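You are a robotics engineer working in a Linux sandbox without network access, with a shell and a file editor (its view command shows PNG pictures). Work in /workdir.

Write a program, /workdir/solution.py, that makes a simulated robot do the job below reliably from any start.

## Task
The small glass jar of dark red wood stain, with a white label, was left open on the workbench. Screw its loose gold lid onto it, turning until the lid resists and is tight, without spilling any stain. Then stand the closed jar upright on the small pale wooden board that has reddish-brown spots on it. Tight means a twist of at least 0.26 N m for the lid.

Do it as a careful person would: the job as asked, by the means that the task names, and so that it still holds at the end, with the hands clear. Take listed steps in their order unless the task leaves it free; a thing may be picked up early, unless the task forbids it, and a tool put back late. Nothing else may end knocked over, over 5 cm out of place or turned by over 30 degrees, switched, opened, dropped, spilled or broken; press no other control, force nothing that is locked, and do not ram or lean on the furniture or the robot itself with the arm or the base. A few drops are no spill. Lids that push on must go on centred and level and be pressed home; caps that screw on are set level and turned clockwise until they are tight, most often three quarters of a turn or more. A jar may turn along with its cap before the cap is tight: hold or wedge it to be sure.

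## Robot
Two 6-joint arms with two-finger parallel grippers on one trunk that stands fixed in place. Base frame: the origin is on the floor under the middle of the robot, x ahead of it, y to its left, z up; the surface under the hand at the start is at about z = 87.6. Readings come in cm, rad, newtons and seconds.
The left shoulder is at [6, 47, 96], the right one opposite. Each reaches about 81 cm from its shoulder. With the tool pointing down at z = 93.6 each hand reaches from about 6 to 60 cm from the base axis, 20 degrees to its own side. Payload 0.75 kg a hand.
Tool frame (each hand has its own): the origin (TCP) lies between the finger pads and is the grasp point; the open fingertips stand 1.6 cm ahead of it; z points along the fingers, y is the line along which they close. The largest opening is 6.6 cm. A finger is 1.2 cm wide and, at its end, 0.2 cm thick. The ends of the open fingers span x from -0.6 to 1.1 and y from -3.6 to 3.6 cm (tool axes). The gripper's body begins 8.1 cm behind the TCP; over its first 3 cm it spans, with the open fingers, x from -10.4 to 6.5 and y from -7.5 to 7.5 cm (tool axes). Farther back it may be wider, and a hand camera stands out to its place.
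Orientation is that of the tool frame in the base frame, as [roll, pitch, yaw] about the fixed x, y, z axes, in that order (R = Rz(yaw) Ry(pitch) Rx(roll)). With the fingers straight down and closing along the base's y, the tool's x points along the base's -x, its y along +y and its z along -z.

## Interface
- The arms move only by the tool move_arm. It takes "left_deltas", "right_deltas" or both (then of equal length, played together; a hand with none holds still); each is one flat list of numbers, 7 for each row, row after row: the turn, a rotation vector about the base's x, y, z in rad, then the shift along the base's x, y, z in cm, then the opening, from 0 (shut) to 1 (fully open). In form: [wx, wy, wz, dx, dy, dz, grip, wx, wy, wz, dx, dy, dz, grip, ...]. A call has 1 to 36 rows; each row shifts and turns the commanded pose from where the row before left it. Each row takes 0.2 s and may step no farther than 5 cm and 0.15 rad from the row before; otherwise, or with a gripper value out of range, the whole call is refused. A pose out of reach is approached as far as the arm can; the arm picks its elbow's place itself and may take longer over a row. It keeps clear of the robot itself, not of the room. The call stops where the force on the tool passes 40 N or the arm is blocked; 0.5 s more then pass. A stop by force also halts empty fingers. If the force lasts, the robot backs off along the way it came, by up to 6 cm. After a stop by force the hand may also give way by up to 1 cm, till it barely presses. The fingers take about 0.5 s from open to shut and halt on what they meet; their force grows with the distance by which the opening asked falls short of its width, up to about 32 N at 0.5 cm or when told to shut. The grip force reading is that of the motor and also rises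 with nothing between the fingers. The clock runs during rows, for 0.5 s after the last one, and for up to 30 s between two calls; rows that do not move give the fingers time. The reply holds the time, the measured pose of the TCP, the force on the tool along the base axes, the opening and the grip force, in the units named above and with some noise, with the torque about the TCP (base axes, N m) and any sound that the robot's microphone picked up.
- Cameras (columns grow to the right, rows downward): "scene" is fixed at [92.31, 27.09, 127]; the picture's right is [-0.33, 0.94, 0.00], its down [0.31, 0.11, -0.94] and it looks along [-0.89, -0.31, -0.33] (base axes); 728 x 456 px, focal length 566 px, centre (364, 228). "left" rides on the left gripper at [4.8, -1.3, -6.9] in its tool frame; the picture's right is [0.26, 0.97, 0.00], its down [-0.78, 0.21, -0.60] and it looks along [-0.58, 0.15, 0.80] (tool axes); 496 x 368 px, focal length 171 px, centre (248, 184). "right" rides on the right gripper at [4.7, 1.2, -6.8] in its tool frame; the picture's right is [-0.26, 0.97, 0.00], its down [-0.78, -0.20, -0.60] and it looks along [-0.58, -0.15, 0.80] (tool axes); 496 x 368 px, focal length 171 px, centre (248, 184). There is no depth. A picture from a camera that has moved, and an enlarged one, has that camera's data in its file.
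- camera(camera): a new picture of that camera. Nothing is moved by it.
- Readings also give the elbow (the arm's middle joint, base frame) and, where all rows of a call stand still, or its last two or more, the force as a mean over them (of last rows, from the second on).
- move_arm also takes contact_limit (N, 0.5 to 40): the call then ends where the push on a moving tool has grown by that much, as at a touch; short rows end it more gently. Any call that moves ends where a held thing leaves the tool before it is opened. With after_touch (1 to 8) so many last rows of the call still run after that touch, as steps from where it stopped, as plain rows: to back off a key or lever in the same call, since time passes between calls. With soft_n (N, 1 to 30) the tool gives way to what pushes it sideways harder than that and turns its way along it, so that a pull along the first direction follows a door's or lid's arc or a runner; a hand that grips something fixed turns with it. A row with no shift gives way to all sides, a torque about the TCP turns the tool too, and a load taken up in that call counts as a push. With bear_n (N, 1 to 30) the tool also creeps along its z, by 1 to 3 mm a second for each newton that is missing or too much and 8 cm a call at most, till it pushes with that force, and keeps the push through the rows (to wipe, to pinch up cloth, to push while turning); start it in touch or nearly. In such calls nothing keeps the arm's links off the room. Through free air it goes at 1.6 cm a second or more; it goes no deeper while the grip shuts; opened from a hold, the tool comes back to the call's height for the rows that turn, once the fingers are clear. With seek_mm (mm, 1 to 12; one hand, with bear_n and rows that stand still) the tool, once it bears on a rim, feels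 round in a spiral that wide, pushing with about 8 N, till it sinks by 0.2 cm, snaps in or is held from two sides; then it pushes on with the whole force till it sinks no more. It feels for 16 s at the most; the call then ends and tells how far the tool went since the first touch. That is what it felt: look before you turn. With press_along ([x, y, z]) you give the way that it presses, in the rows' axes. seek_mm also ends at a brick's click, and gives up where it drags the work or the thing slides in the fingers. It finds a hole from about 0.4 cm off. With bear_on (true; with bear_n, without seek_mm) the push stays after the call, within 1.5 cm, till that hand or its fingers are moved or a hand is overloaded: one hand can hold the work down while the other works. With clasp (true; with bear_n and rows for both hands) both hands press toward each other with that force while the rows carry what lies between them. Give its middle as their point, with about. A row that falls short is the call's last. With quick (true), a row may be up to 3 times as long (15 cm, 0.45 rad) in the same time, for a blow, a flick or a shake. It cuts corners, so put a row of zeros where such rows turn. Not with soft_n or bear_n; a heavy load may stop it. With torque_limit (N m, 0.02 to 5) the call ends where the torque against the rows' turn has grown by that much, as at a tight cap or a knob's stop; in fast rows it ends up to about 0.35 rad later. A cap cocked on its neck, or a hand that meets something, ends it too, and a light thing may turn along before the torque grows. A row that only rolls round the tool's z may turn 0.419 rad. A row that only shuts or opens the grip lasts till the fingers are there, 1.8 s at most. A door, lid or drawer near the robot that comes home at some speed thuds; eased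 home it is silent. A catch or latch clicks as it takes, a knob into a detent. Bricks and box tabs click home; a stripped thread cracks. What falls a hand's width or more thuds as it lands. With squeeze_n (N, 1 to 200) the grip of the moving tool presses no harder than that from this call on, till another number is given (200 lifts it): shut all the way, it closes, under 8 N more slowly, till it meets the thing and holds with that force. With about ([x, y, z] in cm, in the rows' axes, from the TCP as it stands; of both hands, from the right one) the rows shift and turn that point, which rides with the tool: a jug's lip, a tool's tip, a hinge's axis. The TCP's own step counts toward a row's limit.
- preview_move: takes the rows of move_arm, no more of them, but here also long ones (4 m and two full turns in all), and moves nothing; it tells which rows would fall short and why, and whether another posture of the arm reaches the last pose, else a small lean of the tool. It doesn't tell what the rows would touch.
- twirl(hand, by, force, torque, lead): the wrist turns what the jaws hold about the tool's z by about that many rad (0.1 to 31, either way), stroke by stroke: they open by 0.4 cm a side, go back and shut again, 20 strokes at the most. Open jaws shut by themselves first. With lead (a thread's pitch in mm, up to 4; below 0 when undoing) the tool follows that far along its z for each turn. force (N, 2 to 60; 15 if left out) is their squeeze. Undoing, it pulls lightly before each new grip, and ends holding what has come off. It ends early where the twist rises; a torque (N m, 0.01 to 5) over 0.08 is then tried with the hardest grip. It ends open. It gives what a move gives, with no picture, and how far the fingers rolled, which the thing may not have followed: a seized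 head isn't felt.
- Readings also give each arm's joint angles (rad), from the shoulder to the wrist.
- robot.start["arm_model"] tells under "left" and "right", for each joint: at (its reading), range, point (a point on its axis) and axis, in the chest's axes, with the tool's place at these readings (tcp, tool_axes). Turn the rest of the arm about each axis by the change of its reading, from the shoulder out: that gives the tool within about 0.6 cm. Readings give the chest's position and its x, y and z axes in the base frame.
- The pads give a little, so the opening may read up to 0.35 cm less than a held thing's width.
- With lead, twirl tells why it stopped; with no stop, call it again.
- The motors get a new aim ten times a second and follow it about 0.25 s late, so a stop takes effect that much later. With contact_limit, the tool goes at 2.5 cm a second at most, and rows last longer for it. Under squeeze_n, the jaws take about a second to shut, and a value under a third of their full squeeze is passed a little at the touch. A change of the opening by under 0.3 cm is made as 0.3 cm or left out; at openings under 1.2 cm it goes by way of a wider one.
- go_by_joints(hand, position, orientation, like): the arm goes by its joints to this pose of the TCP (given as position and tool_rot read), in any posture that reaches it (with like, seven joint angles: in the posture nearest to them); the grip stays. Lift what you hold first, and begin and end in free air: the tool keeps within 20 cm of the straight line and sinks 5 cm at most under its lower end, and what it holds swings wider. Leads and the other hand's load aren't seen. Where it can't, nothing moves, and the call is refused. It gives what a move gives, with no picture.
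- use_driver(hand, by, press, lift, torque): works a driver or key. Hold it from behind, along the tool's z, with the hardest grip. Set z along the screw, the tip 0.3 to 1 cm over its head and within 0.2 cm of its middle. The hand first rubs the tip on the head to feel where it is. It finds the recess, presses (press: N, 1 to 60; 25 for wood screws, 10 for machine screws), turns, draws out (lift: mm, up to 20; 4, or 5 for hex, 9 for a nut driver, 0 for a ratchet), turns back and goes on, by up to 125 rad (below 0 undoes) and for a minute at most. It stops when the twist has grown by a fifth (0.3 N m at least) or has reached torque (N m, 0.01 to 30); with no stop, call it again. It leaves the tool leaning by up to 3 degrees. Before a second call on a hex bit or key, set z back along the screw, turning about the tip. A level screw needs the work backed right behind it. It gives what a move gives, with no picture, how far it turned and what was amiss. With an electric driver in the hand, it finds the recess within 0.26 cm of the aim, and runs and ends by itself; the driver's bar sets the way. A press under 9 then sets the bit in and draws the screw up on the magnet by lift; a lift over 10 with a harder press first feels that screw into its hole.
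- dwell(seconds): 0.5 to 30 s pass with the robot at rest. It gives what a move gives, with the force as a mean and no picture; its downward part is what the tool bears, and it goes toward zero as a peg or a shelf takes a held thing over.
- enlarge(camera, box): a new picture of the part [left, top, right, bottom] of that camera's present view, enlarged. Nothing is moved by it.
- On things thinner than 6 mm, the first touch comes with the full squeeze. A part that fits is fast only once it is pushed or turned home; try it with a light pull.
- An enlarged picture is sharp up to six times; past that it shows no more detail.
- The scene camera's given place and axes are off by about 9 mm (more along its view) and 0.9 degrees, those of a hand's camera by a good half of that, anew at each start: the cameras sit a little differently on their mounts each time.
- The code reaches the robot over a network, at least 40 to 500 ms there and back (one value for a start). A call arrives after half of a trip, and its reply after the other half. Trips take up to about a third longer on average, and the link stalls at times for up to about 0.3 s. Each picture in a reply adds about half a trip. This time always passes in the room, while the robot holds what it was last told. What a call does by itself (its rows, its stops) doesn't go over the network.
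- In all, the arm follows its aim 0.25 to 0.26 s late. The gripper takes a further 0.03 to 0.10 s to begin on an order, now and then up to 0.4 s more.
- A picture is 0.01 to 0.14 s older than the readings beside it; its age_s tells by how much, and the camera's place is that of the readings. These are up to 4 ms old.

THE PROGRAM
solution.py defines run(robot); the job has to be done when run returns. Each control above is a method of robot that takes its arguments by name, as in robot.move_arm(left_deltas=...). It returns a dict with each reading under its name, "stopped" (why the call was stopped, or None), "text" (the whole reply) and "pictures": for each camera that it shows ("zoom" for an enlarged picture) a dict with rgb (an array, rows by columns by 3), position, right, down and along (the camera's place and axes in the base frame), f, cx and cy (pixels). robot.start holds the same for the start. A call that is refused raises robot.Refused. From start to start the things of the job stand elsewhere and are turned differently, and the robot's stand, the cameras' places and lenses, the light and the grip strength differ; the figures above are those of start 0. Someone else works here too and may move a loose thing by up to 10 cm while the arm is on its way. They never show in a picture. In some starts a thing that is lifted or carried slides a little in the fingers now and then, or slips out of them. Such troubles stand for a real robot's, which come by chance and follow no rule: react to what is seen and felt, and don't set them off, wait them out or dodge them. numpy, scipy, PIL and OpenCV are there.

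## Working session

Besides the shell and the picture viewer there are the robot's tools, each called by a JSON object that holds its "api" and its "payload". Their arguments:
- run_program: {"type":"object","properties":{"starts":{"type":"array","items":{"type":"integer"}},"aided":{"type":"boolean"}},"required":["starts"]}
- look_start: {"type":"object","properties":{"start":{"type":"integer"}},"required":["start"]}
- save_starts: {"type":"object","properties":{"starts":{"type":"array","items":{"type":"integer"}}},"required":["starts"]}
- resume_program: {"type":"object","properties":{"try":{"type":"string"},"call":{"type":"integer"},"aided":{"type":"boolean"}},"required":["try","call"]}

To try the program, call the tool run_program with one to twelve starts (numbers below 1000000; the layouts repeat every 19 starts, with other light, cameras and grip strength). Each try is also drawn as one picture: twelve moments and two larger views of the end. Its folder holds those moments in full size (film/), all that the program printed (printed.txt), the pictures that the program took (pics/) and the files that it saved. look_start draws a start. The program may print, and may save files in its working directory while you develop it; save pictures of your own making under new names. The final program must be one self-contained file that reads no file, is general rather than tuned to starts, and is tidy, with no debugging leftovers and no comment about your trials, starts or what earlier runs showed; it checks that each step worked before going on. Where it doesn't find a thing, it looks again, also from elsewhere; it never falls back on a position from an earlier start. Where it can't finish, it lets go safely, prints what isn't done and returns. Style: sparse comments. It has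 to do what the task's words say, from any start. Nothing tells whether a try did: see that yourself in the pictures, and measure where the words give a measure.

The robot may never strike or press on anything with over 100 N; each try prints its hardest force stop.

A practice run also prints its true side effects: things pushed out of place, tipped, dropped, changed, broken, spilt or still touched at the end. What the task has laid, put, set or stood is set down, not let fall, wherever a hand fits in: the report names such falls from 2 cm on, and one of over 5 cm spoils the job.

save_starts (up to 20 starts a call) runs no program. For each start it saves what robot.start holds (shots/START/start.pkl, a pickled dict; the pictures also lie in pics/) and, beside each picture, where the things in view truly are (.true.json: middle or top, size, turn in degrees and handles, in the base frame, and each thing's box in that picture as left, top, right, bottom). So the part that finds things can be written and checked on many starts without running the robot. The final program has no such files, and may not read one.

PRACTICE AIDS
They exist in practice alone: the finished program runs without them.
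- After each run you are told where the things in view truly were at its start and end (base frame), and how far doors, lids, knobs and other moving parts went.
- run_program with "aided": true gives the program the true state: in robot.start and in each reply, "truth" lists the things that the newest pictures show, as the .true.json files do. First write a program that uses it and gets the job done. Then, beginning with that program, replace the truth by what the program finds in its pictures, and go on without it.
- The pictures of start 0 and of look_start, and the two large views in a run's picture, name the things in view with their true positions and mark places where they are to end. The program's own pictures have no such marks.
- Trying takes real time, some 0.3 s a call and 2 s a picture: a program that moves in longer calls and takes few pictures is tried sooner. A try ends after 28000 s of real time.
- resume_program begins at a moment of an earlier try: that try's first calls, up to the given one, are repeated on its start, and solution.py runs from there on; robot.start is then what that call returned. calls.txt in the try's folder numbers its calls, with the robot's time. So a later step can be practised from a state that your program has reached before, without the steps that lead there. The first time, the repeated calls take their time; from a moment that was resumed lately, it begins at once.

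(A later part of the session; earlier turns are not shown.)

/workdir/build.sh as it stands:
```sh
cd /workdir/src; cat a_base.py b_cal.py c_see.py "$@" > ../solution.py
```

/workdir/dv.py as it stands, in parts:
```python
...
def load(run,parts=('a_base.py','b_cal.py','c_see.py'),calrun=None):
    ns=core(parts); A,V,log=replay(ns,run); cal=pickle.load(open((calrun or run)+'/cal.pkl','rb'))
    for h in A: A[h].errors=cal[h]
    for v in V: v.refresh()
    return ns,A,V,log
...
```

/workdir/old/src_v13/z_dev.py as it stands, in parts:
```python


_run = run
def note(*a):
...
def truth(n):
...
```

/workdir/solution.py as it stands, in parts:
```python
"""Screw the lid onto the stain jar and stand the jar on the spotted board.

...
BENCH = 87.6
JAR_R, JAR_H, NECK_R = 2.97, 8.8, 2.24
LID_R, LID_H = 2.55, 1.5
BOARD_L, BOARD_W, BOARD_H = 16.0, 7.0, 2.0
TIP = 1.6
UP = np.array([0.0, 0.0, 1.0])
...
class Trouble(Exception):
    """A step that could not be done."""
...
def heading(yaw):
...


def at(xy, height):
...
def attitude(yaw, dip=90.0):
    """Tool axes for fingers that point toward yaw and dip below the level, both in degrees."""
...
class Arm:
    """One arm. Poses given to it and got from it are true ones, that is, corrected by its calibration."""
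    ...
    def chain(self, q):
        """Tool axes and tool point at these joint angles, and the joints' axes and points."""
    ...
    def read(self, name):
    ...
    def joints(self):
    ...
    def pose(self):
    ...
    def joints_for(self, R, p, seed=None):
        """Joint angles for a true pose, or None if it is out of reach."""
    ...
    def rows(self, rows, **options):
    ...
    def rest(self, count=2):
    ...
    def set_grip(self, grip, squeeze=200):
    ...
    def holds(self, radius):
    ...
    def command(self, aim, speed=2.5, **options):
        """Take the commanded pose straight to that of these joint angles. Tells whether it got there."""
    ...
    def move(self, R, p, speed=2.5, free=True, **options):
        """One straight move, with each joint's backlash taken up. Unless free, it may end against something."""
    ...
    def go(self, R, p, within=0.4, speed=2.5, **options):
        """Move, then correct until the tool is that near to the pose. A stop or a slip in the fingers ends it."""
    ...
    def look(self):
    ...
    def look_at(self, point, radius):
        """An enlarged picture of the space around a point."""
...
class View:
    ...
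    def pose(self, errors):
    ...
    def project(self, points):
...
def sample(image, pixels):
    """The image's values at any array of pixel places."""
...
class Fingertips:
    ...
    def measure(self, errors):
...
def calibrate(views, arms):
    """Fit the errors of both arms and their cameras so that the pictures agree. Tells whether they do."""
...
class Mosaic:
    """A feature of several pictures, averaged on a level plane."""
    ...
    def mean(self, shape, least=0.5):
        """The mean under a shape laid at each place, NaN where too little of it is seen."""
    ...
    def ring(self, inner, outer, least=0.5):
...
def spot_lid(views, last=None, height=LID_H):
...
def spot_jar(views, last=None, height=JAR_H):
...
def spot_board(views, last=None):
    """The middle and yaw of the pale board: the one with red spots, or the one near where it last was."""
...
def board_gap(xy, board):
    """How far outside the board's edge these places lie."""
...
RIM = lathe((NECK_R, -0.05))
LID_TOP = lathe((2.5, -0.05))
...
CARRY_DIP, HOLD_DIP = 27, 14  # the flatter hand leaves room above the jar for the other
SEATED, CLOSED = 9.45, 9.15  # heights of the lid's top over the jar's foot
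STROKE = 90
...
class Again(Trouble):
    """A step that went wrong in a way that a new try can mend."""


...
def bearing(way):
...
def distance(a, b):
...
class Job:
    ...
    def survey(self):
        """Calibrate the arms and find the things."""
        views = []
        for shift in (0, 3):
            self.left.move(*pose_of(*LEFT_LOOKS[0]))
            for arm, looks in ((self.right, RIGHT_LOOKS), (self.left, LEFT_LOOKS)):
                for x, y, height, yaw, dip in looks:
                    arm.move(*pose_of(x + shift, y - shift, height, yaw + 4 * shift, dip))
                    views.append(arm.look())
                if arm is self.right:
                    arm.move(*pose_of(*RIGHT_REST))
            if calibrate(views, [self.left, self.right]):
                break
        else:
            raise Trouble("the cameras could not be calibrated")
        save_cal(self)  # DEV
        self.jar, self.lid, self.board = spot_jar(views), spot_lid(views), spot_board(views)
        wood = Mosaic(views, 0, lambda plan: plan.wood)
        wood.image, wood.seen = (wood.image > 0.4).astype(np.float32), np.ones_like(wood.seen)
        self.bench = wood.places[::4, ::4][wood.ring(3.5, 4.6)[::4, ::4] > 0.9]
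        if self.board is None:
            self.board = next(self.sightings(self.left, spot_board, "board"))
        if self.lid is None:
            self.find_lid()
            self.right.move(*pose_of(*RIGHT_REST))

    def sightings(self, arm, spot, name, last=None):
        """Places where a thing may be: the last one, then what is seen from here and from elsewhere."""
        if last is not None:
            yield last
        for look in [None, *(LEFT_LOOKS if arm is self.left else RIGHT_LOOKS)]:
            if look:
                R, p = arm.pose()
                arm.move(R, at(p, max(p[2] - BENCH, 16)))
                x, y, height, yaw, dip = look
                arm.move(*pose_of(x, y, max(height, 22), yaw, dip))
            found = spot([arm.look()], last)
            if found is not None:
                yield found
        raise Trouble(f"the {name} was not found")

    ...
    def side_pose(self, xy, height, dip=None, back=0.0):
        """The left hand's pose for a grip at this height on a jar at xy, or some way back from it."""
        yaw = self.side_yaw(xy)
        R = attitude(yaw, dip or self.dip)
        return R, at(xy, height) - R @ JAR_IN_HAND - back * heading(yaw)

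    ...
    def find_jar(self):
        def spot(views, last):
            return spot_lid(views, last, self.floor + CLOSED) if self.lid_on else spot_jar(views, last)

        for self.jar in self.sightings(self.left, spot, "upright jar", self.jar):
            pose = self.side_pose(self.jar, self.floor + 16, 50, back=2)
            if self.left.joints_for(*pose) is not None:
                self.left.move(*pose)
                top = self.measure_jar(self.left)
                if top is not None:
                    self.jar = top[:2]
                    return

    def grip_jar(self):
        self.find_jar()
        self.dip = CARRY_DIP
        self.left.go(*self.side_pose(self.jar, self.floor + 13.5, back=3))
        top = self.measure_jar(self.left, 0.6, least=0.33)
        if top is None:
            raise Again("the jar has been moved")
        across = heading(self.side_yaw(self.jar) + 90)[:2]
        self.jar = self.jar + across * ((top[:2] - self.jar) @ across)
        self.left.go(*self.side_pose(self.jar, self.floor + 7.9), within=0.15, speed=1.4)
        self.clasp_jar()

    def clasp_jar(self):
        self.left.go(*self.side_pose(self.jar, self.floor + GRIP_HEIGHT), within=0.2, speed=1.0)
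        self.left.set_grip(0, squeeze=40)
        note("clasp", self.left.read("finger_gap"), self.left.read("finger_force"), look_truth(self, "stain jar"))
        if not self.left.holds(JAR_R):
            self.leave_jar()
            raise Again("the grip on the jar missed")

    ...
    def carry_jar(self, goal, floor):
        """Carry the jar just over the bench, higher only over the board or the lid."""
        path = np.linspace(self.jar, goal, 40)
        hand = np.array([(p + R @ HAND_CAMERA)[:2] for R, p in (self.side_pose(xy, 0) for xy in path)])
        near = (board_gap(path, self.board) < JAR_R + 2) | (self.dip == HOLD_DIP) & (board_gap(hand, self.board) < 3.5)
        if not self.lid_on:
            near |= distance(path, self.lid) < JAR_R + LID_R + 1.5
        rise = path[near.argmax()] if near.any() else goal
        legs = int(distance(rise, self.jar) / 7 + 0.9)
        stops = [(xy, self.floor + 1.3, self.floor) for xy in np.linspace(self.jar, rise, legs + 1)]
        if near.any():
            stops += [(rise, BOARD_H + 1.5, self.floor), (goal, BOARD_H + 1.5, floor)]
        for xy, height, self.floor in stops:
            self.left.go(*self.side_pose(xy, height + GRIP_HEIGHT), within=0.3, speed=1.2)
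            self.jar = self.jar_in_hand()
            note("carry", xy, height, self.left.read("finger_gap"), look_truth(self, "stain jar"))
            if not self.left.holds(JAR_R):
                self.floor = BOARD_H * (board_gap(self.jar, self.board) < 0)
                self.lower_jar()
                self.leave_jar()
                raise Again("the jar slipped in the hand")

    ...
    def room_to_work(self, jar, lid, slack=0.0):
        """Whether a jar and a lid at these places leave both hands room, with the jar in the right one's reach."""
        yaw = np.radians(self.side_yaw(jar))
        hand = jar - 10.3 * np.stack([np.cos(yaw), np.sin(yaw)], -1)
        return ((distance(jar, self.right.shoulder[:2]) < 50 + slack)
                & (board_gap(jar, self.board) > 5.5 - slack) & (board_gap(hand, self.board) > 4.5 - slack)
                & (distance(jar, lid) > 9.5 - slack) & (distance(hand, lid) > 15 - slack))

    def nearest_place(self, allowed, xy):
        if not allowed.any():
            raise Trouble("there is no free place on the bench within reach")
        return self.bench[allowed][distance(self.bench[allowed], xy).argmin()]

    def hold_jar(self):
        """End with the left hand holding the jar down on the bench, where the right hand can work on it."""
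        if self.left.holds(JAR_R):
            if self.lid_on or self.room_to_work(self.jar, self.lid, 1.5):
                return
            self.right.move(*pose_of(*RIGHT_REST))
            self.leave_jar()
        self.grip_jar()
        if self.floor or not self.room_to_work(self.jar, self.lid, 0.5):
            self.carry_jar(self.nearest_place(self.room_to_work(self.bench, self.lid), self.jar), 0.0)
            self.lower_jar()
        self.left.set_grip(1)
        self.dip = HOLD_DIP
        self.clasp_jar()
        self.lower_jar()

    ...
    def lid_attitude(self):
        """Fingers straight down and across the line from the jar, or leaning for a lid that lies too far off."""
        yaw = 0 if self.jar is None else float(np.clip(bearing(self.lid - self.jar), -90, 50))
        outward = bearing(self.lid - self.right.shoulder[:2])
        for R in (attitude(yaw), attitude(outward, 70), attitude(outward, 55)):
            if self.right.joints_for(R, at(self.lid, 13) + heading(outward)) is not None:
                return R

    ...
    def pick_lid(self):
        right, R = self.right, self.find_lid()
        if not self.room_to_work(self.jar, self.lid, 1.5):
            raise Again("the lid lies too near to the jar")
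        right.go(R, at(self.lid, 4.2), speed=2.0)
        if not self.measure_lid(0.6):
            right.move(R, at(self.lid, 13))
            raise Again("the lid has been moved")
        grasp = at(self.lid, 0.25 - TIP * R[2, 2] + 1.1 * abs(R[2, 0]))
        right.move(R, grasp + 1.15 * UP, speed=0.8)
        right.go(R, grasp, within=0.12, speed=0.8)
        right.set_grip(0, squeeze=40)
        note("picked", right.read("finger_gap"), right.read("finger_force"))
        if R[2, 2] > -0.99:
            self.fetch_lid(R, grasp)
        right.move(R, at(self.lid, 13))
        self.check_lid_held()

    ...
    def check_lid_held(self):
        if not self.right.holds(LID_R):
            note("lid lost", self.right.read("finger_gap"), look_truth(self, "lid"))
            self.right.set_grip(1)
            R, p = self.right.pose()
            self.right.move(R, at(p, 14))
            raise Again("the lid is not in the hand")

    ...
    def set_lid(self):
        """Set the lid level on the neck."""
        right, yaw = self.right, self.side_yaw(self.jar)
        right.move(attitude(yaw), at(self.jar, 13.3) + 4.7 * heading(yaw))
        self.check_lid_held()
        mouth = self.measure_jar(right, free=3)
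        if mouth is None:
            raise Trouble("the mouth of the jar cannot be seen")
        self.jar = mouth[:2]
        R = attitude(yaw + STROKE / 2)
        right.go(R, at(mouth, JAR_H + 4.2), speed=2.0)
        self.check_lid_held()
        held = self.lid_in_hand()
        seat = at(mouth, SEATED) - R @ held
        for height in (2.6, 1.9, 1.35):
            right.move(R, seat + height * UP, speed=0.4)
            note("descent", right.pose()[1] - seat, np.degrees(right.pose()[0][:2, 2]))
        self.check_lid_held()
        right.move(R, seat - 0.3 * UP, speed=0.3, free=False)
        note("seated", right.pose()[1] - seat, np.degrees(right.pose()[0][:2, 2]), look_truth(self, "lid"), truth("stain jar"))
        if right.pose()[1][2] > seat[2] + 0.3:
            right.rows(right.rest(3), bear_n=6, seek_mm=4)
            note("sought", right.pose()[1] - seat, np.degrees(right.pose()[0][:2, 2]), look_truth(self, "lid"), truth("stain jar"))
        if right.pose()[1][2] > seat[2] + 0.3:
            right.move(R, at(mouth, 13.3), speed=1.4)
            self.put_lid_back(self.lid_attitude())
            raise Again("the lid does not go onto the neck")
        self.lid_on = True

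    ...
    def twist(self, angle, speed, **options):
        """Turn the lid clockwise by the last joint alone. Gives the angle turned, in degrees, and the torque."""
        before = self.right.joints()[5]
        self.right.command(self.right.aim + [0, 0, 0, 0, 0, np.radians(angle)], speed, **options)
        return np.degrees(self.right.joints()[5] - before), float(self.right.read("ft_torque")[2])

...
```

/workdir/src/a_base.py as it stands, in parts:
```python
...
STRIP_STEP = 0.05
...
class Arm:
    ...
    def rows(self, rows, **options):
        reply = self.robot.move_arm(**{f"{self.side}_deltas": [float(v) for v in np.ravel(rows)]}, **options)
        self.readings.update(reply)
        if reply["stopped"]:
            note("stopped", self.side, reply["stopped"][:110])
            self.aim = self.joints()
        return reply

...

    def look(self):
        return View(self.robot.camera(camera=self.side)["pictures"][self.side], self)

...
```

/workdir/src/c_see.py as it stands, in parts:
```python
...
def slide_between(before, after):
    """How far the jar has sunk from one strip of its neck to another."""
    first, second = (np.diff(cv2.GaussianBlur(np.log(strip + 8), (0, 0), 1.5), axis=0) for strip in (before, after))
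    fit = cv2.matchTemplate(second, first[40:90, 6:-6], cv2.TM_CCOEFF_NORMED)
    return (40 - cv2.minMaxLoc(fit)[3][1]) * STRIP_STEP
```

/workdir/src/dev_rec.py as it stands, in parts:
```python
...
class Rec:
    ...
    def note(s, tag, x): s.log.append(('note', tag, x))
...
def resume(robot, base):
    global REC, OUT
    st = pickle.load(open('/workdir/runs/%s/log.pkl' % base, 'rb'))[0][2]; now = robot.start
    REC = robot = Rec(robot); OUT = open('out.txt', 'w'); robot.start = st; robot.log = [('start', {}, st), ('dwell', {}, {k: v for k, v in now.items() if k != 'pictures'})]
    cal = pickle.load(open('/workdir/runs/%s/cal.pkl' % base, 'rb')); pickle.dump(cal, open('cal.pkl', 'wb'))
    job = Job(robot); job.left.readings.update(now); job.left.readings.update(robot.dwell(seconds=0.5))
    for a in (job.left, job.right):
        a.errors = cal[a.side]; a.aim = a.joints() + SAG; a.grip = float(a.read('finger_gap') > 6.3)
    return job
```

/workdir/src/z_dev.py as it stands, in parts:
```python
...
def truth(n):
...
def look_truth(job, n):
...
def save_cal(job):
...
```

```bash
cd /workdir && cat > src/d_job.py <<'E'
RIGHT_LOOKS = [(30, -4, 16, 0, 90), (38, -14, 16, 15, 90), (36, -10, 15, -50, 90), (30, -12, 17, 50, 90),
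               (32, -14, 23, -10, 90)]  # x, y, height, yaw, dip
LEFT_LOOKS = [(32, 24, 22, 0, 90), (41, 17, 16, 20, 90), (34, 6, 18, -50, 90), (33, 7, 18, -25, 60),
              (32, 10, 16, -15, 38)]
RIGHT_REST, LEFT_REST = (28, -24, 24, 0, 90), (24, 28, 26, 0, 90)
BOARD_POSTS = np.array([(35, -16), (42, -16), (25, -14)], float)
JAR_IN_HAND = np.array([0.3, 0.0, 0.8])  # tool axes
GRIP_HEIGHT, NECK_HEIGHT = 5.2, 7.7
CARRY_DIP, HOLD_DIP = 27, 14  # the flatter hand leaves room above the jar for the other
SEATED, CLOSED = 9.45, 9.15  # heights of the lid's top over the jar's foot
OVER_JAR = 13.3
STROKE = 90
TIGHT, FIRM, LEAST = 0.43, 0.35, 0.31  # N m as read, which includes about 0.04 of friction in the wrist


class Again(Trouble):
    """A step that went wrong in a way that a new try can mend."""


def pose_of(x, y, height, yaw, dip):
    return attitude(yaw, dip), at((x, y), height)


class Job:
    def __init__(self, robot):
        readings = dict(robot.start)
        self.left, self.right = Arm(robot, readings, "left"), Arm(robot, readings, "right")
        self.jar = self.lid = self.board = self.bench = self.lid_grasp = None
        self.floor = 0.0  # the height of what the jar stands on
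        self.dip, self.held_at = CARRY_DIP, GRIP_HEIGHT
        self.lid_on = self.closed = False

    # Finding things

    def survey(self):
        """Calibrate the arms and find the things."""
        views = []
        for shift in (0, 3):
            self.left.move(*pose_of(*LEFT_LOOKS[0]))
            for arm, looks in ((self.right, RIGHT_LOOKS), (self.left, LEFT_LOOKS)):
                for x, y, height, yaw, dip in looks:
                    arm.move(*pose_of(x + shift, y - shift, height, yaw + 4 * shift, dip))
                    views.append(arm.look())
                if arm is self.right:
                    self.park_right()
            if calibrate(views, [self.left, self.right]):
                break
        else:
            raise Trouble("the cameras could not be calibrated")
        save_cal(self)  # DEV
        self.jar, self.lid, self.board = spot_jar(views), spot_lid(views), spot_board(views)
        wood = Mosaic(views, 0, lambda plan: plan.wood)
        wood.image, wood.seen = (wood.image > 0.4).astype(np.float32), np.ones_like(wood.seen)
        self.bench = wood.places[::4, ::4][wood.ring(3.5, 4.6)[::4, ::4] > 0.9]
        tamper(self)  # DEV
        if self.board is None:
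            self.board = next(filter(None, (spot_board([view]) for view in self.search(self.left, "board"))))
        if self.lid is None:
            self.left.move(*pose_of(*LEFT_REST))
            self.find_lid()

    def search(self, arm, name):
        """Pictures from where the hand is, then from elsewhere."""
        yield arm.look()
        for x, y, height, yaw, dip in LEFT_LOOKS if arm is self.left else RIGHT_LOOKS:
            arm.rise(16)
            arm.move(*pose_of(x, y, max(height, 22), yaw, dip))
            yield arm.look()
        raise Trouble(f"the {name} was not found")

    def find_jar(self):
        """End with the left hand over the upright jar."""
        spot, shape, height = (spot_lid, LID_TOP, CLOSED) if self.lid_on else (spot_jar, RIM, JAR_H)
        seen = ((spot([view], self.jar, floor + height), floor)
                for view in self.search(self.left, "upright jar") for floor in (self.floor, BOARD_H - self.floor))
        for xy, floor in itertools.chain([(self.jar, self.floor)], seen):
            poses = [] if xy is None else [self.side_pose(xy, floor + 16, 50, 2), self.side_pose(xy, floor + 17, 35, 4)]
            poses = [pose for pose in poses if self.left.joints_for(*pose) is not None]
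            if poses:
                self.left.move(*poses[0])
                top = measure(self.left, shape, at(xy, floor + height))
                if top is not None:
                    self.jar, self.floor = top[:2], floor
                    return

    def find_lid(self):
        """End with the right hand over the lid. Gives the attitude in which to grip it."""
        seen = (spot_lid([view], self.lid) for view in self.search(self.right, "lid"))
        for xy in itertools.chain([self.lid], seen):
            R = None if xy is None else self.lid_attitude(xy)
            if R is not None:
                self.right.move(R, at(xy, 13))
                top = measure(self.right, LID_TOP, at(xy, LID_H))
                if top is not None:
                    self.lid = top[:2]
                    return R

    def watch_board(self):
        """Look at the board again, past the left arm. Tells whether it has been moved."""
        last = self.board
        self.right.rise(19)
        for post in BOARD_POSTS:
            self.right.move(attitude(bearing(last[0] - post)), at(post, 22))
            self.board = spot_board([self.right.look_at(at(last[0], BOARD_H), 17)], last)
            if self.board:
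                return distance(self.board[0], last[0]) > 1
        self.board = last
        return False

    # The jar in the left hand

    def side_yaw(self, xy):
        return bearing(xy - self.left.shoulder[:2]) + 30

    def side_pose(self, xy, height, dip=None, back=0.0):
        """The left hand's pose for a grip at this height on a jar at xy, or some way back from it."""
        yaw = self.side_yaw(xy)
        R = attitude(yaw, dip or self.dip)
        return R, at(xy, height) - R @ JAR_IN_HAND - back * heading(yaw)

    def grip_point(self):
        R, p = self.left.pose()
        return p + R @ JAR_IN_HAND

    def grip_jar(self):
        self.park_right()
        self.find_jar()
        self.left.go(*self.side_pose(self.jar, self.floor + 13.5, CARRY_DIP, back=3))
        shape, height = (LID_TOP, CLOSED) if self.lid_on else (RIM, JAR_H)
        top = measure(self.left, shape, at(self.jar, self.floor + height), reach=0.6, least=0.33)
        if top is None:
            raise Again("the jar has been moved")
        across = heading(self.side_yaw(self.jar) + 90)[:2]
        self.jar = self.jar + across * ((top[:2] - self.jar) @ across)
        self.left.go(*self.side_pose(self.jar, self.floor + 7.9, CARRY_DIP), within=0.15, speed=1.4)
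        self.clasp_jar(CARRY_DIP)

    def clasp_jar(self, dip):
        """Take a new grip on the jar that stands between the fingers."""
        if self.left.grip < 1:
            self.left.set_grip(1)
        self.dip = dip
        self.left.go(*self.side_pose(self.jar, self.floor + GRIP_HEIGHT), within=0.2, speed=1.0)
        self.left.set_grip(0, squeeze=40)
        self.held_at = self.grip_point()[2] - BENCH - self.floor
        note("clasp", self.held_at, self.left.read("finger_gap"), self.left.read("finger_force"), look_truth(self, "stain jar"))
        if not self.left.holds(JAR_R):
            self.leave_jar()
            raise Again("the grip on the jar missed")

    def leave_jar(self):
        self.left.set_grip(1)
        R, p = self.left.pose()
        back = -heading(bearing(R[:, 2]))
        self.left.move(R, p + 2.7 * UP + 1.5 * back, speed=1.0)
        self.left.move(R, at(p, self.floor + 14) + 5 * back)

    def neck_strip(self):
        """The front of the jar's neck as the left camera sees it, on an upright grid that rides with the hand."""
        view = self.left.look()
        up, across = np.mgrid[0:5.5:STRIP_STEP, -1.5:1.5:STRIP_STEP]
        grid = np.stack([np.full(up.shape, -NECK_R), across, up], -1) @ attitude(0, self.dip)
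        return sample(view.rgb, view.project(self.grip_point() + grid @ self.left.pose()[0].T))

    def way_to(self, goal):
        """The jar's straight way to a goal, and where on it the board or the lid has to be cleared."""
        way = np.linspace(self.jar, goal, 80)
        room = board_gap(way, self.board) - JAR_R
        if not self.lid_on:
            room = np.minimum(room, distance(way, self.lid) - JAR_R - LID_R)
        return way, room < np.clip(room[0] - 0.1, 0, 1.3)

    def carry_jar(self, goal):
        """Carry the jar just over the bench, higher only over the board or the lid, and watch that it stays put."""
        if self.dip != CARRY_DIP:
            self.clasp_jar(CARRY_DIP)
        way, high = self.way_to(goal)
        rise = way[max(high.argmax() - 1, 0)] if high.any() else goal
        legs = int(distance(rise, self.jar) / 7 + 0.9)
        stops = [(xy, self.floor + 1.3, 1.2) for xy in np.linspace(self.jar, rise, legs + 1)]
        if high.any():
            landing = way[(board_gap(way, self.board) < -2) & (distance(way, goal) > 2)][:1]
            stops += [(xy, BOARD_H + 1.5, 1.8) for xy in (rise, *landing, goal)]
        held_at, strip = self.held_at, self.neck_strip()
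        for xy, height, speed in stops:
            self.left.go(*self.side_pose(xy, height + self.held_at), within=0.3, speed=speed)
            self.jar = self.grip_point()[:2]
            self.floor = BOARD_H * (board_gap(self.jar, self.board) < 0)
            by_body = self.left.holds(JAR_R)
            self.held_at = held_at + slide_between(strip, self.neck_strip()) if by_body else NECK_HEIGHT
            note("carry", xy, height, self.held_at, self.left.read("finger_gap"), look_truth(self, "stain jar"))
            if not by_body or abs(self.held_at - held_at) > 0.85 and not self.floor:
                self.rescue_jar(rise)
                raise Again("the jar slipped in the hand")

    def rescue_jar(self, clear):
        """Stand a jar that has slipped and let go of it. From the board's edge it first goes back to a clear place."""
        if self.left.read("finger_gap") > 4:
            if -1.5 < board_gap(self.jar, self.board) < JAR_R + 0.5:
                R, p = self.left.pose()
                self.left.move(R, p + np.r_[clear - self.jar, 0], speed=0.8)
                self.jar, self.floor = clear, BOARD_H * (board_gap(clear, self.board) < 0)
            self.lower_jar()
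        self.leave_jar()

    def lower_jar(self):
        R, p = self.side_pose(self.jar, self.floor + self.held_at)
        for push in (0.3, 0.8):
            self.left.move(R, p - push * UP, speed=0.5, free=False)
            if self.left.pose()[1][2] < p[2] + 0.15:
                break
        self.jar = self.grip_point()[:2]
        note("lowered", push, self.left.pose()[1] - p, look_truth(self, "stain jar"))

    def room_to_work(self, jar, lid, slack):
        """Whether a jar and a lid at these places leave both hands room, with the jar in the right one's reach."""
        yaw = np.radians(self.side_yaw(jar))
        hand = jar - 10.3 * np.stack([np.cos(yaw), np.sin(yaw)], -1)
        return ((distance(jar, self.right.shoulder[:2]) < 50 + 2 * slack)
                & (board_gap(jar, self.board) > 5.5 - slack) & (board_gap(hand, self.board) > 4.5 - slack)
                & (distance(jar, lid) > 9.5 - slack) & (distance(hand, lid) > 15 - slack))

    def free_places(self, allowed):
        """The places on the bare bench that pass a test, with as little slack as will do."""
        for slack in (0, 0.7, 1.3):
            places = self.bench[allowed(self.bench, slack)]
            if len(places):
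                return places
        raise Trouble("there is no free place on the bench within reach")

    def hold_jar(self):
        """End with the left hand holding the jar down on the bench, where the right hand can work on it."""
        if not self.left.holds(JAR_R):
            self.grip_jar()
        elif self.lid_on or self.room_to_work(self.jar, self.lid, 1.6):
            return
        self.watch_board()
        self.park_right()
        if self.floor or not self.room_to_work(self.jar, self.lid, 0.5):
            places = self.free_places(lambda xy, slack: self.room_to_work(xy, self.lid, slack))
            self.carry_jar(min(places, key=lambda xy: distance(xy, self.jar) + 8 * self.way_to(xy)[1].any()))
            self.lower_jar()
        self.clasp_jar(HOLD_DIP)
        self.lower_jar()

    # The lid in the right hand

    def lid_attitude(self, xy):
        """Fingers straight down and across the line from the jar, or leaning for a lid that lies too far off."""
        yaw = 0 if self.jar is None else float(np.clip(bearing(xy - self.jar), -90, 50))
        outward = bearing(xy - self.right.shoulder[:2])
        for R in (attitude(yaw), attitude(outward, 70), attitude(outward, 55)):
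            if self.right.joints_for(R, at(xy, 13) + heading(outward)) is not None:
                return R

    def pick_lid(self):
        right, R = self.right, self.find_lid()
        if not self.room_to_work(self.jar, self.lid, 1.6):
            raise Again("the lid lies too near to the jar")
        right.go(R, at(self.lid, 4.2), speed=2.0)
        top = measure(right, LID_TOP, at(self.lid, LID_H), reach=0.6)
        if top is None:
            right.rise(13)
            raise Again("the lid has been moved")
        self.lid = top[:2]
        grasp = at(self.lid, 0.25 - TIP * R[2, 2] + 1.1 * abs(R[2, 0]))
        self.lid_grasp = R, grasp
        right.move(R, grasp + 1.15 * UP, speed=0.8)
        right.go(R, grasp, within=0.12, speed=0.8)
        right.set_grip(0, squeeze=40)
        note("picked", right.read("finger_gap"), right.read("finger_force"))
        leaning = R[2, 2] > -0.99
        right.rise(4.5 if leaning else OVER_JAR)
        self.check_lid_held()
        if leaning:
            places = self.free_places(lambda xy, slack: (distance(xy, right.shoulder[:2]) < 51)
                                      & self.room_to_work(self.jar, xy, slack))
            self.lid = places[distance(places, self.lid).argmin()]
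            self.lid_grasp = R, at(self.lid, grasp[2] - BENCH)
            self.put_lid_down()
            raise Again("the lid lay too far off to be gripped from above")

    def put_lid_down(self):
        right, (R, grasp) = self.right, self.lid_grasp
        right.move(R, at(grasp, right.pose()[1][2] - BENCH))
        right.go(R, grasp + UP, speed=2.0)
        right.move(R, grasp - 0.4 * UP, speed=0.5, free=False)
        right.set_grip(1)
        right.rise(13)

    def start_over(self, reason):
        self.right.rise(OVER_JAR, speed=1.4)
        self.check_lid_held()
        self.lid_on = False
        self.put_lid_down()
        raise Again(reason)

    def check_lid_held(self):
        if not self.right.holds(LID_R):
            note("lid lost", self.right.read("finger_gap"), look_truth(self, "lid"))
            self.right.set_grip(1)
            self.right.rise(OVER_JAR)
            self.look_down_on_jar()
            self.lid_on = self.lid_height() > JAR_H
            raise Again("the lid is not in the hand")

    def look_down_on_jar(self, swing=0):
        yaw = self.side_yaw(self.jar) + swing
        self.right.move(attitude(yaw), at(self.jar, OVER_JAR) + 4.7 * heading(yaw))

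    def lid_height(self):
        """How high the lid's top stands on the jar; 0 if it is not seen there."""
        top = measure(self.right, LID_TOP, at(self.jar, SEATED), reach=0.7, free=3, least=0.7)
        return 0 if top is None else top[2] - BENCH

    def set_lid(self):
        """Set the lid level on the neck."""
        right = self.right
        for swing in (0, 25, -25):
            self.look_down_on_jar(swing)
            self.check_lid_held()
            mouth = measure(right, RIM, at(self.jar, JAR_H), free=3)
            if mouth is not None:
                break
        else:
            self.start_over("the mouth of the jar cannot be seen")
        self.jar = mouth[:2]
        R = attitude(self.side_yaw(self.jar) + STROKE / 2)
        right.go(R, at(mouth, JAR_H + 4.2), speed=2.0)
        self.check_lid_held()
        tool, p = right.pose()
        top = measure(right, LID_TOP, p + tool @ [0, 0, 0.4], reach=0.6, free=3)
        if top is None:
            self.start_over("the lid sits askew in the hand")
        seat = at(mouth, SEATED) - R @ tool.T @ (top - p)
        for height in (2.6, 1.9, 1.35):
            right.move(R, seat + height * UP, speed=0.4)
        self.check_lid_held()
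        right.move(R, seat - 0.3 * UP, speed=0.3, free=False)
        note("seated", right.pose()[1] - seat, np.degrees(right.pose()[0][:2, 2]), look_truth(self, "lid"), truth("stain jar"))
        if right.pose()[1][2] > seat[2] + 0.3:
            right.rows(right.rest(3), bear_n=6, seek_mm=4)
            right.aim = right.joints()
            note("sought", right.pose()[1] - seat, np.degrees(right.pose()[0][:2, 2]), look_truth(self, "lid"), truth("stain jar"))
        if right.pose()[1][2] > seat[2] + 0.3:
            self.start_over("the lid does not go onto the neck")
        self.lid_on = True

    def regrip_lid(self, height, press, stroke=STROKE):
        """Take a new, level grip on the lid, with the wrist turned back for a stroke."""
        right, R = self.right, attitude(self.side_yaw(self.jar) + stroke / 2)
        if right.grip == 1:
            right.go(R, at(self.jar, OVER_JAR), within=0.2)
        else:
            right.set_grip(0.92)
        right.go(R, at(self.jar, height + 0.3), within=0.12)
        right.set_grip(0, squeeze=40)
        self.check_lid_held()
        R, p = right.pose()
        right.move(R, p - press * UP, speed=0.5, free=False)

    def twist(self, angle, speed, **options):
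        """Turn the lid clockwise by the last joint alone. Gives the torque against it."""
        self.right.command(self.right.aim + [0, 0, 0, 0, 0, np.radians(angle)], speed, **options)
        return float(self.right.read("ft_torque")[2])

    def tighten(self):
        """Turn on in small steps, pressing harder each time the jar or the fingers give. Gives the torque reached."""
        for press in (0.5, 0.9, 1.3):
            self.regrip_lid(CLOSED, press)
            torques = [0.0]
            for _ in range(14):
                torques.append(self.twist(2, 1.0))
                if np.mean(torques[-2:]) > TIGHT:
                    note("tight", press, np.array(torques), self.right.read("force"), look_truth(self, "lid"), truth("stain jar"))
                    return TIGHT
            note("plateau", press, np.array(torques), self.right.read("force"), look_truth(self, "lid"), truth("stain jar"))
            reached = np.median(torques[-6:])
            if not 0.2 < reached < FIRM:
                break
        return reached

    def screw(self):
        """Turn the lid stroke by stroke till it resists, and tighten it. One that misses the thread comes off."""
        for stroke in range(9):
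            self.regrip_lid(max(SEATED - 0.1 * stroke, CLOSED), press=0.15)
            before = self.right.joints()[5]  # DEV
            self.twist(STROKE, 1.6, torque_limit=0.2)
            stopped = self.right.readings["stopped"]
            note("stroke", np.degrees(self.right.joints()[5] - before), self.right.read("ft_torque")[2], np.degrees(self.right.pose()[0][:2, 2]), look_truth(self, "lid"), truth("stain jar"))
            if not stopped:
                continue
            if self.lid_height() > SEATED:
                break
            torque = self.tighten()
            if torque > LEAST:
                self.closed = True
                self.right.set_grip(1)
                self.right.rise(OVER_JAR, speed=1.4)
                return
            if torque > 0.2:
                raise Trouble("the fingers slip before the lid is tight")
        for _ in range(3):
            self.regrip_lid(SEATED, press=0, stroke=-STROKE)
            self.twist(-STROKE, 1.6)
        self.start_over("the lid does not take the thread")

    # The job

    def close_jar(self):
        self.hold_jar()
        if not self.lid_on:
            self.pick_lid()
            self.set_lid()
        self.screw()

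    def stand_on_board(self):
        if self.left.holds(JAR_R):
            self.jar = self.grip_point()[:2]
        else:
            self.grip_jar()
        self.watch_board()
        for _ in range(3):
            self.carry_jar(self.board[0])
            if not self.watch_board():
                break
        self.lower_jar()
        self.leave_jar()
        self.find_jar()
        self.left.move(*pose_of(*LEFT_REST))
        self.watch_board()
        note("final", self.jar - self.board[0], board_gap(self.jar, self.board))
        if not self.floor or board_gap(self.jar, self.board) > -2.3:
            raise Again("the jar does not stand well on the board")

    def park_right(self):
        if self.right.grip == 0 and not self.lid_on:
            self.right.rise(OVER_JAR)
            self.put_lid_down()
        elif self.right.grip < 1:
            self.right.set_grip(1)
        R, p = pose_of(*RIGHT_REST)
        if distance(self.right.pose()[1], p) > 3:
            self.right.rise(16)
            self.right.move(R, p)

    def park_left(self):
        if self.left.grip == 0:
            self.lower_jar()
            self.leave_jar()
        R, p = pose_of(*LEFT_REST)
        if distance(self.left.pose()[1], p) > 3:
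            self.left.rise(16)
            self.left.move(R, p)


def persist(step, tries=10):
    for _ in range(tries):
        try:
            return step()
        except Again as trouble:
            reason = str(trouble)
            note("again", trouble)
    raise Trouble(reason)


def run(robot):
    job, troubles = Job(robot), (Trouble, robot.Refused, ValueError)
    try:
        job.survey()
        persist(job.close_jar)
        persist(job.stand_on_board)
    except troubles as trouble:
        undone = "standing the jar on the board" if job.closed else "closing the jar and standing it on the board"
        print(f"Not done: {undone} ({trouble}).")
    for park in (job.park_right, job.park_left):
        try:
            park()
        except troubles as trouble:
            print(f"Not done: taking a hand away ({trouble}).")
E
cat >> src/z_dev.py <<'E'
if 'tamper' not in globals():
    def tamper(job): pass
E
cat > summ.py <<'E'
import sys,glob,re,os
for d in sorted(glob.glob('runs/%s_start*'%sys.argv[1]),key=lambda s:int(s.split('start')[1])):
    L=open(d+'/out.txt').read().splitlines() if os.path.exists(d+'/out.txt') else []
    W=[l.split(None,2) for l in L]
    g=lambda k:[(w[0],w[2][len(k):].strip()) for w in W if w[2].startswith(k)]
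    num=lambda s:[float(x) for x in re.findall(r'-?\d+\.?\d*',s.split('<')[0])]
    print(d[5:],W[-1][1],'grip',[num(s)[2] for _,s in g('clasp')][:1],'| seat',[num(s)[:3] for _,s in g('seated')],'sought',len(g('sought')),'| strokes',[round(num(s)[0]) for _,s in g('stroke')],'tight',[(len(num(s))-5,num(s)[-5:-3]) for _,s in g('tight')],'| final',[s for _,s in g('final')],open(d+'/printed.txt').read().strip())
    for i,s in sorted(g('again')+g('lid lost')+g('plateau')+[x for x in g('stopped') if 'torque' not in x[1]],key=lambda x:int(x[0])): print('      ',i,s[:110])
    for k in('measure','spot_'):
        for i,s in g(k):
            sc=float(s.split()[-1])
            if sc<.5: print('      low',i,k,s[:100])
E
sh build.sh d_job.py dev_rec.py z_dev.py; python3 -m pyflakes solution.py 2>&1 | head; python3 -c "import ast;ast.parse(open('solution.py').read())"; wc solution.py
```

```text
python3.13: No module named pyflakes
 1075  5990 50030 solution.py
```

```bash
cd /workdir && grep -h -B2 -A3 sought runs/01[23]_*/out.txt | cut -c1-200; python3 - <<'E'
import pickle
log=pickle.load(open('/workdir/runs/012_start5/log.pkl','rb'))
for n,k,r in log:
    if n=='move_arm' and 'seek_mm' in k: print(r['stopped'], '\n', r['text'][:700])
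s=open('/workdir/src/d_job.py').read()
s=s.replace('''            self.left.go(*self.side_pose(xy, height + self.held_at), within=0.3, speed=speed)
            self.jar = self.grip_point()[:2]
''','''            self.left.go(*self.side_pose(xy, height + self.held_at), within=0.3, speed=speed)
            before, self.jar = self.jar, self.grip_point()[:2]
''').replace('''abs(self.held_at - held_at) > 0.85 and not self.floor:
                self.rescue_jar(rise)''','''self.held_at > held_at + 0.85 and not self.floor:
                self.rescue_jar(before)''')
open('/workdir/src/d_job.py','w').write(s)
s=open('/workdir/src/c_see.py').read()
s=s.replace('''cv2.matchTemplate(second, first[40:90, 6:-6]''','''cv2.matchTemplate(second[8:92], first[40:90, 6:-6]''').replace("(40 - cv2.minMaxLoc","(32 - cv2.minMaxLoc")
open('/workdir/src/c_see.py','w').write(s)
E
```

```text
64 t127 descent [-0.01  0.01  1.32] [-0.17 -0.23]
66 t130 seated [0.01 0.03 0.4 ] [0.79 0.95] <lid [36.0, -7.4, 96.7] tilt 3 yaw 14.0> <jar [36.0, -7.4, 92.0] tilt 1 yaw -36.0>
68 t148 sought [ 0.04  0.22 -0.03] [1.9  1.11] <lid [36.0, -7.2, 96.3] tilt 1 yaw 14.0> <jar [36.0, -7.3, 92.0] tilt 1 yaw -37.0>
70 t155 stroke 89.53 0.16 [35.88 -7.09 97.16] [1.82 0.95] <lid [36.0, -7.1, 96.2] tilt 0 yaw -76.0> <jar [36.0, -7.1, 92.0] tilt 0 yaw -38.0>
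72 t161    go right [ 0.54  0.49 -0.79] [ 1.18 -1.66 -1.54]
73 t162    go right [-0.57  0.47 -0.71] [-0.07 -0.02  1.84]
--
69 t118 seated [ 0.05 -0.    0.89] [0.69 0.96] <lid [36.5, -7.2, 97.1] tilt 1 yaw -33.0> <jar [36.4, -7.2, 92.0] tilt 0 yaw -172.0>
70 t123 stopped right stopped in row 3 (right hand): it sank and bears again, or is held from two sides; the commanded pose is now t
71 t123 sought [-0.1   0.04  0.03] [1.52 0.89] <lid [36.4, -7.2, 96.3] tilt 0 yaw -33.0> <jar [36.4, -7.2, 92.0] tilt 0 yaw -172.0>
73 t128 stroke 89.90 0.07 [36.57 -7.77 97.39] [ 1.56 -0.95] <lid [36.4, -7.2, 96.2] tilt 1 yaw -123.0> <jar [36.4, -7.2, 92.0] tilt 1 yaw -172.0>
75 t134    go right [ 0.18 -0.02  0.28] [ 0.58 -0.37 -0.1 ]
76 t135    go right [ 0.18 -0.04  0.3 ] [ 0.49 -0.45 -0.04]
```

```bash
cd /workdir && grep -l sought runs/01[23]_*/out.txt; python3 - <<'E'
import pickle,glob
for f in glob.glob('/workdir/runs/01[23]_*/out.txt'):
  if 'sought' in open(f).read():
    log=pickle.load(open(f.replace('out.txt','log.pkl'),'rb'))
    for n,k,r in log:
        if n=='move_arm' and 'seek_mm' in k: print(f,r['stopped'], '\n', r['text'][:500])
E
grep -A14 sought runs/013_start7/out.txt | cut -c1-150
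```

```text
runs/013_start7/out.txt
runs/013_start9/out.txt
/workdir/runs/013_start7/out.txt None 
 time: 147.8
left_position: [36.38, -6.26, 93.08]
left_tool_rot: [-3.072, 1.332, 2.716]
left_force: [-1.7, 0.9, 1.2]
left_mean force: [-0.14, -0.41, 0.2]
left_ft_torque: [0.0, 0.21, -0.1]
left_finger_gap: 5.87
left_finger_force: 32.1
left_joint angles: [1.276, 0.635, 0.0, 1.613, -1.922, 0.813, 2.306]
left_elbow: [12.6, 25.39, 116.58]
right_position: [35.89, -7.13, 97.47]
right_tool_rot: [3.072, 0.012, -2.929]
right_force: [-6.7, -17.6, 9.5]
right_mean force: [0.93, 1.7, 11.94]
right_ft_torque: [0
/workdir/runs/013_start9/out.txt stopped in row 3 (right hand): it sank and bears again, or is held from two sides; the commanded pose is now the measured one 
 time: 122.6
left_position: [33.96, -8.49, 93.69]
left_tool_rot: [2.63, 1.327, 2.016]
left_force: [-2.8, 4.3, -0.8]
left_mean force: [1.23, 0.92, 7.19]
left_ft_torque: [0.14, 0.02, -0.02]
left_finger_gap: 5.83
left_finger_force: 32.9
left_joint angles: [1.311, 0.634, 0.0, 1.613, -2.011, 0.78, 2.211]
left_elbow: [11.78, 25.21, 116.58]
right_position: [36.68, -7.89, 97.38]
right_tool_rot: [-3.124, -0.009, -2.892]
right_force: [-2.6, -2.9, -0.4]
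right_mean force: [8.03, 9.58, 11.83]
right_ft_torque:
68 t148 sought [ 0.04  0.22 -0.03] [1.9  1.11] <lid [36.0, -7.2, 96.3] tilt 1 yaw 14.0> <jar [36.0, -7.3, 92.0] tilt 1 yaw -37.0>
70 t155 stroke 89.53 0.16 [35.88 -7.09 97.16] [1.82 0.95] <lid [36.0, -7.1, 96.2] tilt 0 yaw -76.0> <jar [36.0, -7.1, 92.0] tilt 0 yaw -38.0>
72 t161    go right [ 0.54  0.49 -0.79] [ 1.18 -1.66 -1.54]
73 t162    go right [-0.57  0.47 -0.71] [-0.07 -0.02  1.84]
74 t164    go right [-0.5   0.46 -0.52] [0.21 0.15 0.5 ]
75 t165    go right [-0.12  0.31 -0.43] [ 0.38 -0.1   0.1 ]
76 t166    go right [ 0.04  0.3  -0.33] [ 0.63 -0.15  0.04]
77 t168    go right [ 0.22  0.28 -0.03] [ 0.74 -0.41  0.02]
78 t168 regrip [-0.3   0.03  0.03] 9.38 0.94 <lid [35.7, -7.4, 96.2] tilt 0 yaw -79.0> <jar [35.7, -7.4, 92.0] tilt 0 yaw -39.0>
82 t179 stroke 89.42 0.13 [36.58 -7.27 97.13] [0.97 0.77] <lid [36.6, -6.8, 96.1] tilt 0 yaw -169.0> <jar [36.6, -6.8, 92.0] tilt 0 yaw -38.0>
84 t184    go right [0.23 0.3  0.03] [ 0.77 -0.52  0.15]
85 t186    go right [0.24 0.26 0.03] [ 0.66 -0.55  0.09]
86 t187    go right [0.22 0.26 0.01] [ 0.64 -0.45 -0.09]
87 t188    go right [ 0.17  0.17 -0.01] [ 0.33 -0.4   0.02]
88 t190    go right [ 0.13  0.15 -0.22] [ 0.3  -0.29  0.04]
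```

```bash
cd /workdir && python3 - <<'E'
s=open('/workdir/src/d_job.py').read()
old=s[s.index("        if right.pose()[1][2] > seat[2] + 0.3:\n            right.rows"):s.index("        self.lid_on = True\n")]
s=s.replace(old,'''        if right.pose()[1][2] > seat[2] + 0.3:
            right.rows(right.rest(3), bear_n=6, seek_mm=4)
            note("sought", right.pose()[1] - seat, np.degrees(right.pose()[0][:2, 2]), look_truth(self, "lid"), truth("stain jar"))
            if right.pose()[1][2] > seat[2] + 0.3:
                right.lift_off()
                self.start_over("the lid does not go onto the neck")
            right.set_grip(1)
            right.lift_off()
''')
open('/workdir/src/d_job.py','w').write(s)
s=open('/workdir/src/a_base.py').read()
s=s.replace('''    def look(self):
''','''    def lift_off(self):
        """Go straight up after a call that has steered by itself, and so left the commanded pose unknown."""
        self.rows([[0, 0, 0, 0, 0, 1, self.grip]] * 4 + self.rest())
        self.aim = self.joints() + self.sag

    def look(self):
''')
open('/workdir/src/a_base.py','w').write(s)
E
sh build.sh d_job.py dev_rec.py z_dev.py; python3 -c "import ast;ast.parse(open('solution.py').read())"
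```

```text
(no output)
```

{"api": "run_program", "payload": {"starts": [1,7,15,16], "aided": true}}

```text
start 1: the program ran to its end; ended at 297 s after 140 calls; force stops 0; side effects: none; picture: runs/016_start1/film.png
truly, at the start (base frame, cm): stain jar middle [35.7, 0.3, 92.0], turned -31.0 degrees; maple blank middle [35.5, 17.0, 88.6], turned 74.0 degrees; lid middle [39.0, -15.0, 88.3], turned -90.0 degrees; felt rubbing block middle [57.0, -21.0, 89.1], turned -10.0 degrees; guitar neck middle [63.0, 19.3, 89.1], turned 90.0 degrees; sixth tuning key middle [57.7, 39.8, 88.6], turned to -0.0 degrees (shut 0.0, open 360.0)
truly, at the end (base frame, cm): stain jar middle [35.6, 16.7, 94.0], turned -20.0 degrees; maple blank middle [35.5, 17.0, 88.6], turned 74.0 degrees; lid middle [35.6, 16.7, 98.0], turned 97.0 degrees; felt rubbing block middle [57.0, -21.0, 89.1], turned -10.0 degrees; sixth tuning key middle [57.7, 39.8, 88.6], turned to -0.0 degrees (shut 0.0, open 360.0); fifth tuning key middle [57.7, 43.4, 88.6], turned to -0.0 degrees (shut 0.0, open 360.0)
truly, parts that move: sixth tuning key turns from 0 (shut) to 360 (open) degrees: -0 at the start, -0 to -0 on the way, -0 at the end; fifth tuning key turns from 0 (shut) to 360 (open) degrees: -0 at the start, -0 to -0 on the way, -0 at the end; fourth tuning key turns from 0 (shut) to 360 (open) degrees: -0 at the start, -0 to -0 on the way, -0 at the end; capo jaw turns from 10 (shut) to -8 (open) degrees: -0 at the start, -0 to -0 on the way, -0 at the end; first tuning key turns from 0 (shut) to 360 (open) degrees: 0 at the start, 0 to 0 on the way, 0 at the end; second tuning key turns from 0 (shut) to 360 (open) degrees: 0 at the start, 0 to 0 on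 the way, 0 at the end; third tuning key turns from 0 (shut) to 360 (open) degrees: 0 at the start, 0 to 0 on the way, 0 at the end

start 7: the program ran to its end; ended at 288 s after 153 calls; force stops 0; side effects: none; picture: runs/016_start7/film.png
truly, at the start (base frame, cm): stain jar middle [39.9, -1.1, 92.0], turned -29.0 degrees; maple blank middle [42.3, 22.2, 88.6], turned -125.0 degrees; lid middle [34.0, -20.0, 88.3], turned -90.0 degrees; felt rubbing block middle [52.0, -26.0, 89.1], turned -10.0 degrees; guitar neck middle [58.0, 14.3, 89.1], turned 90.0 degrees
truly, at the end (base frame, cm): stain jar middle [42.1, 22.0, 94.0], turned -11.0 degrees; maple blank middle [42.3, 22.2, 88.6], turned -124.0 degrees; lid middle [42.1, 22.0, 98.0], turned 142.0 degrees; felt rubbing block middle [52.0, -26.0, 89.1], turned -10.0 degrees; sixth tuning key middle [52.7, 34.8, 88.6], turned to -0.0 degrees (shut 0.0, open 360.0); fifth tuning key middle [52.7, 38.4, 88.6], turned to -0.0 degrees (shut 0.0, open 360.0); fourth tuning key middle [52.7, 42.0, 88.6], turned to -0.0 degrees (shut 0.0, open 360.0)
truly, parts that move: capo jaw turns from 10 (shut) to -8 (open) degrees: -0 at the start, -0 to -0 on the way, -0 at the end; sixth tuning key turns from 0 (shut) to 360 (open) degrees: -0 at the start, -0 to -0 on the way, -0 at the end; fifth tuning key turns from 0 (shut) to 360 (open) degrees: -0 at the start, -0 to -0 on the way, -0 at the end; fourth tuning key turns from 0 (shut) to 360 (open) degrees: -0 at the start, -0 to -0 on the way, -0 at the end; first tuning key turns from 0 (shut) to 360 (open) degrees: 0 at the start, 0 to 0 on the way, 0 at the end; second tuning key turns from 0 (shut) to 360 (open) degrees: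 0 at the start, 0 to 0 on the way, 0 at the end; third tuning key turns from 0 (shut) to 360 (open) degrees: 0 at the start, 0 to 0 on the way, 0 at the end; heat dial turns from -120 (shut) to 120 (open) degrees: -120 at the start, -120 to -120 on the way, -120 at the end

start 15: the program ran to its end; ended at 297 s after 149 calls; force stops 0; side effects: none; picture: runs/016_start15/film.png
truly, at the start (base frame, cm): stain jar middle [33.1, -2.4, 92.0], turned -15.0 degrees; maple blank middle [48.5, 22.0, 88.6], turned -92.0 degrees; lid middle [39.0, -20.0, 88.3], turned -90.0 degrees; felt rubbing block middle [57.0, -26.0, 89.1], turned -10.0 degrees; guitar neck middle [63.0, 14.3, 89.1], turned 90.0 degrees
truly, at the end (base frame, cm): stain jar middle [48.1, 21.7, 94.0], turned 15.0 degrees; maple blank middle [48.5, 22.0, 88.6], turned -92.0 degrees; lid middle [48.1, 21.7, 98.0], turned 119.0 degrees; felt rubbing block middle [57.0, -26.0, 89.1], turned -10.0 degrees; sixth tuning key middle [57.7, 34.8, 88.6], turned to -0.0 degrees (shut 0.0, open 360.0); fifth tuning key middle [57.7, 38.4, 88.6], turned to -0.0 degrees (shut 0.0, open 360.0)
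truly, parts that move: first tuning key turns from 0 (shut) to 360 (open) degrees: 0 at the start, 0 to 0 on the way, 0 at the end; second tuning key turns from 0 (shut) to 360 (open) degrees: 0 at the start, 0 to 0 on the way, 0 at the end; sixth tuning key turns from 0 (shut) to 360 (open) degrees: -0 at the start, -0 to -0 on the way, -0 at the end; fifth tuning key turns from 0 (shut) to 360 (open) degrees: -0 at the start, -0 to -0 on the way, -0 at the end; fourth tuning key turns from 0 (shut) to 360 (open) degrees: -0 at the start, -0 to -0 on the way, -0 at the end; third tuning key turns from 0 (shut) to 360 (open) degrees: 0 at the start, 0 to 0 on the way, 0 at the end

start 16: the program ran to its end; ended at 268 s after 166 calls; force stops 0; side effects: none; picture: runs/016_start16/film.png
truly, at the start (base frame, cm): stain jar middle [40.1, -2.4, 92.0], turned 41.0 degrees; maple blank middle [42.7, 22.5, 88.6], turned 122.0 degrees; lid middle [34.0, -15.0, 88.3], turned -90.0 degrees; felt rubbing block middle [52.0, -21.0, 89.1], turned -10.0 degrees; guitar neck middle [58.0, 19.3, 89.1], turned 90.0 degrees
truly, at the end (base frame, cm): stain jar middle [42.9, 22.3, 94.0], turned 66.0 degrees; maple blank middle [42.7, 22.5, 88.6], turned 122.0 degrees; lid middle [42.9, 22.3, 98.0], turned 121.0 degrees; felt rubbing block middle [52.0, -21.0, 89.1], turned -10.0 degrees; sixth tuning key middle [52.7, 39.8, 88.6], turned to -0.0 degrees (shut 0.0, open 360.0); fifth tuning key middle [52.7, 43.4, 88.6], turned to -0.0 degrees (shut 0.0, open 360.0); truss rod wrench middle [61.3, -39.6, 88.5], turned 177.0 degrees; fourth tuning key middle [52.7, 47.0, 88.6], turned to -0.0 degrees (shut 0.0, open 360.0); guitar neck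 middle [58.0, 19.3, 89.1], turned 90.0 degrees
truly, parts that move: sixth tuning key turns from 0 (shut) to 360 (open) degrees: -0 at the start, -0 to -0 on the way, -0 at the end; fifth tuning key turns from 0 (shut) to 360 (open) degrees: -0 at the start, -0 to -0 on the way, -0 at the end; fourth tuning key turns from 0 (shut) to 360 (open) degrees: -0 at the start, -0 to -0 on the way, -0 at the end; first tuning key turns from 0 (shut) to 360 (open) degrees: 0 at the start, 0 to 0 on the way, 0 at the end; second tuning key turns from 0 (shut) to 360 (open) degrees: 0 at the start, 0 to 0 on the way, 0 at the end; third tuning key turns from 0 (shut) to 360 (open) degrees: 0 at the start, 0 to 0 on the way, 0 at the end; heat dial turns from -120 (shut) to 120 (open) degrees: -120 at the start, -120 to -120 on the way, -120 at the end; capo jaw turns from 10 (shut) to -8 (open) degrees: -0 at the start, -0 to -0 on the way, -0 at the end
```

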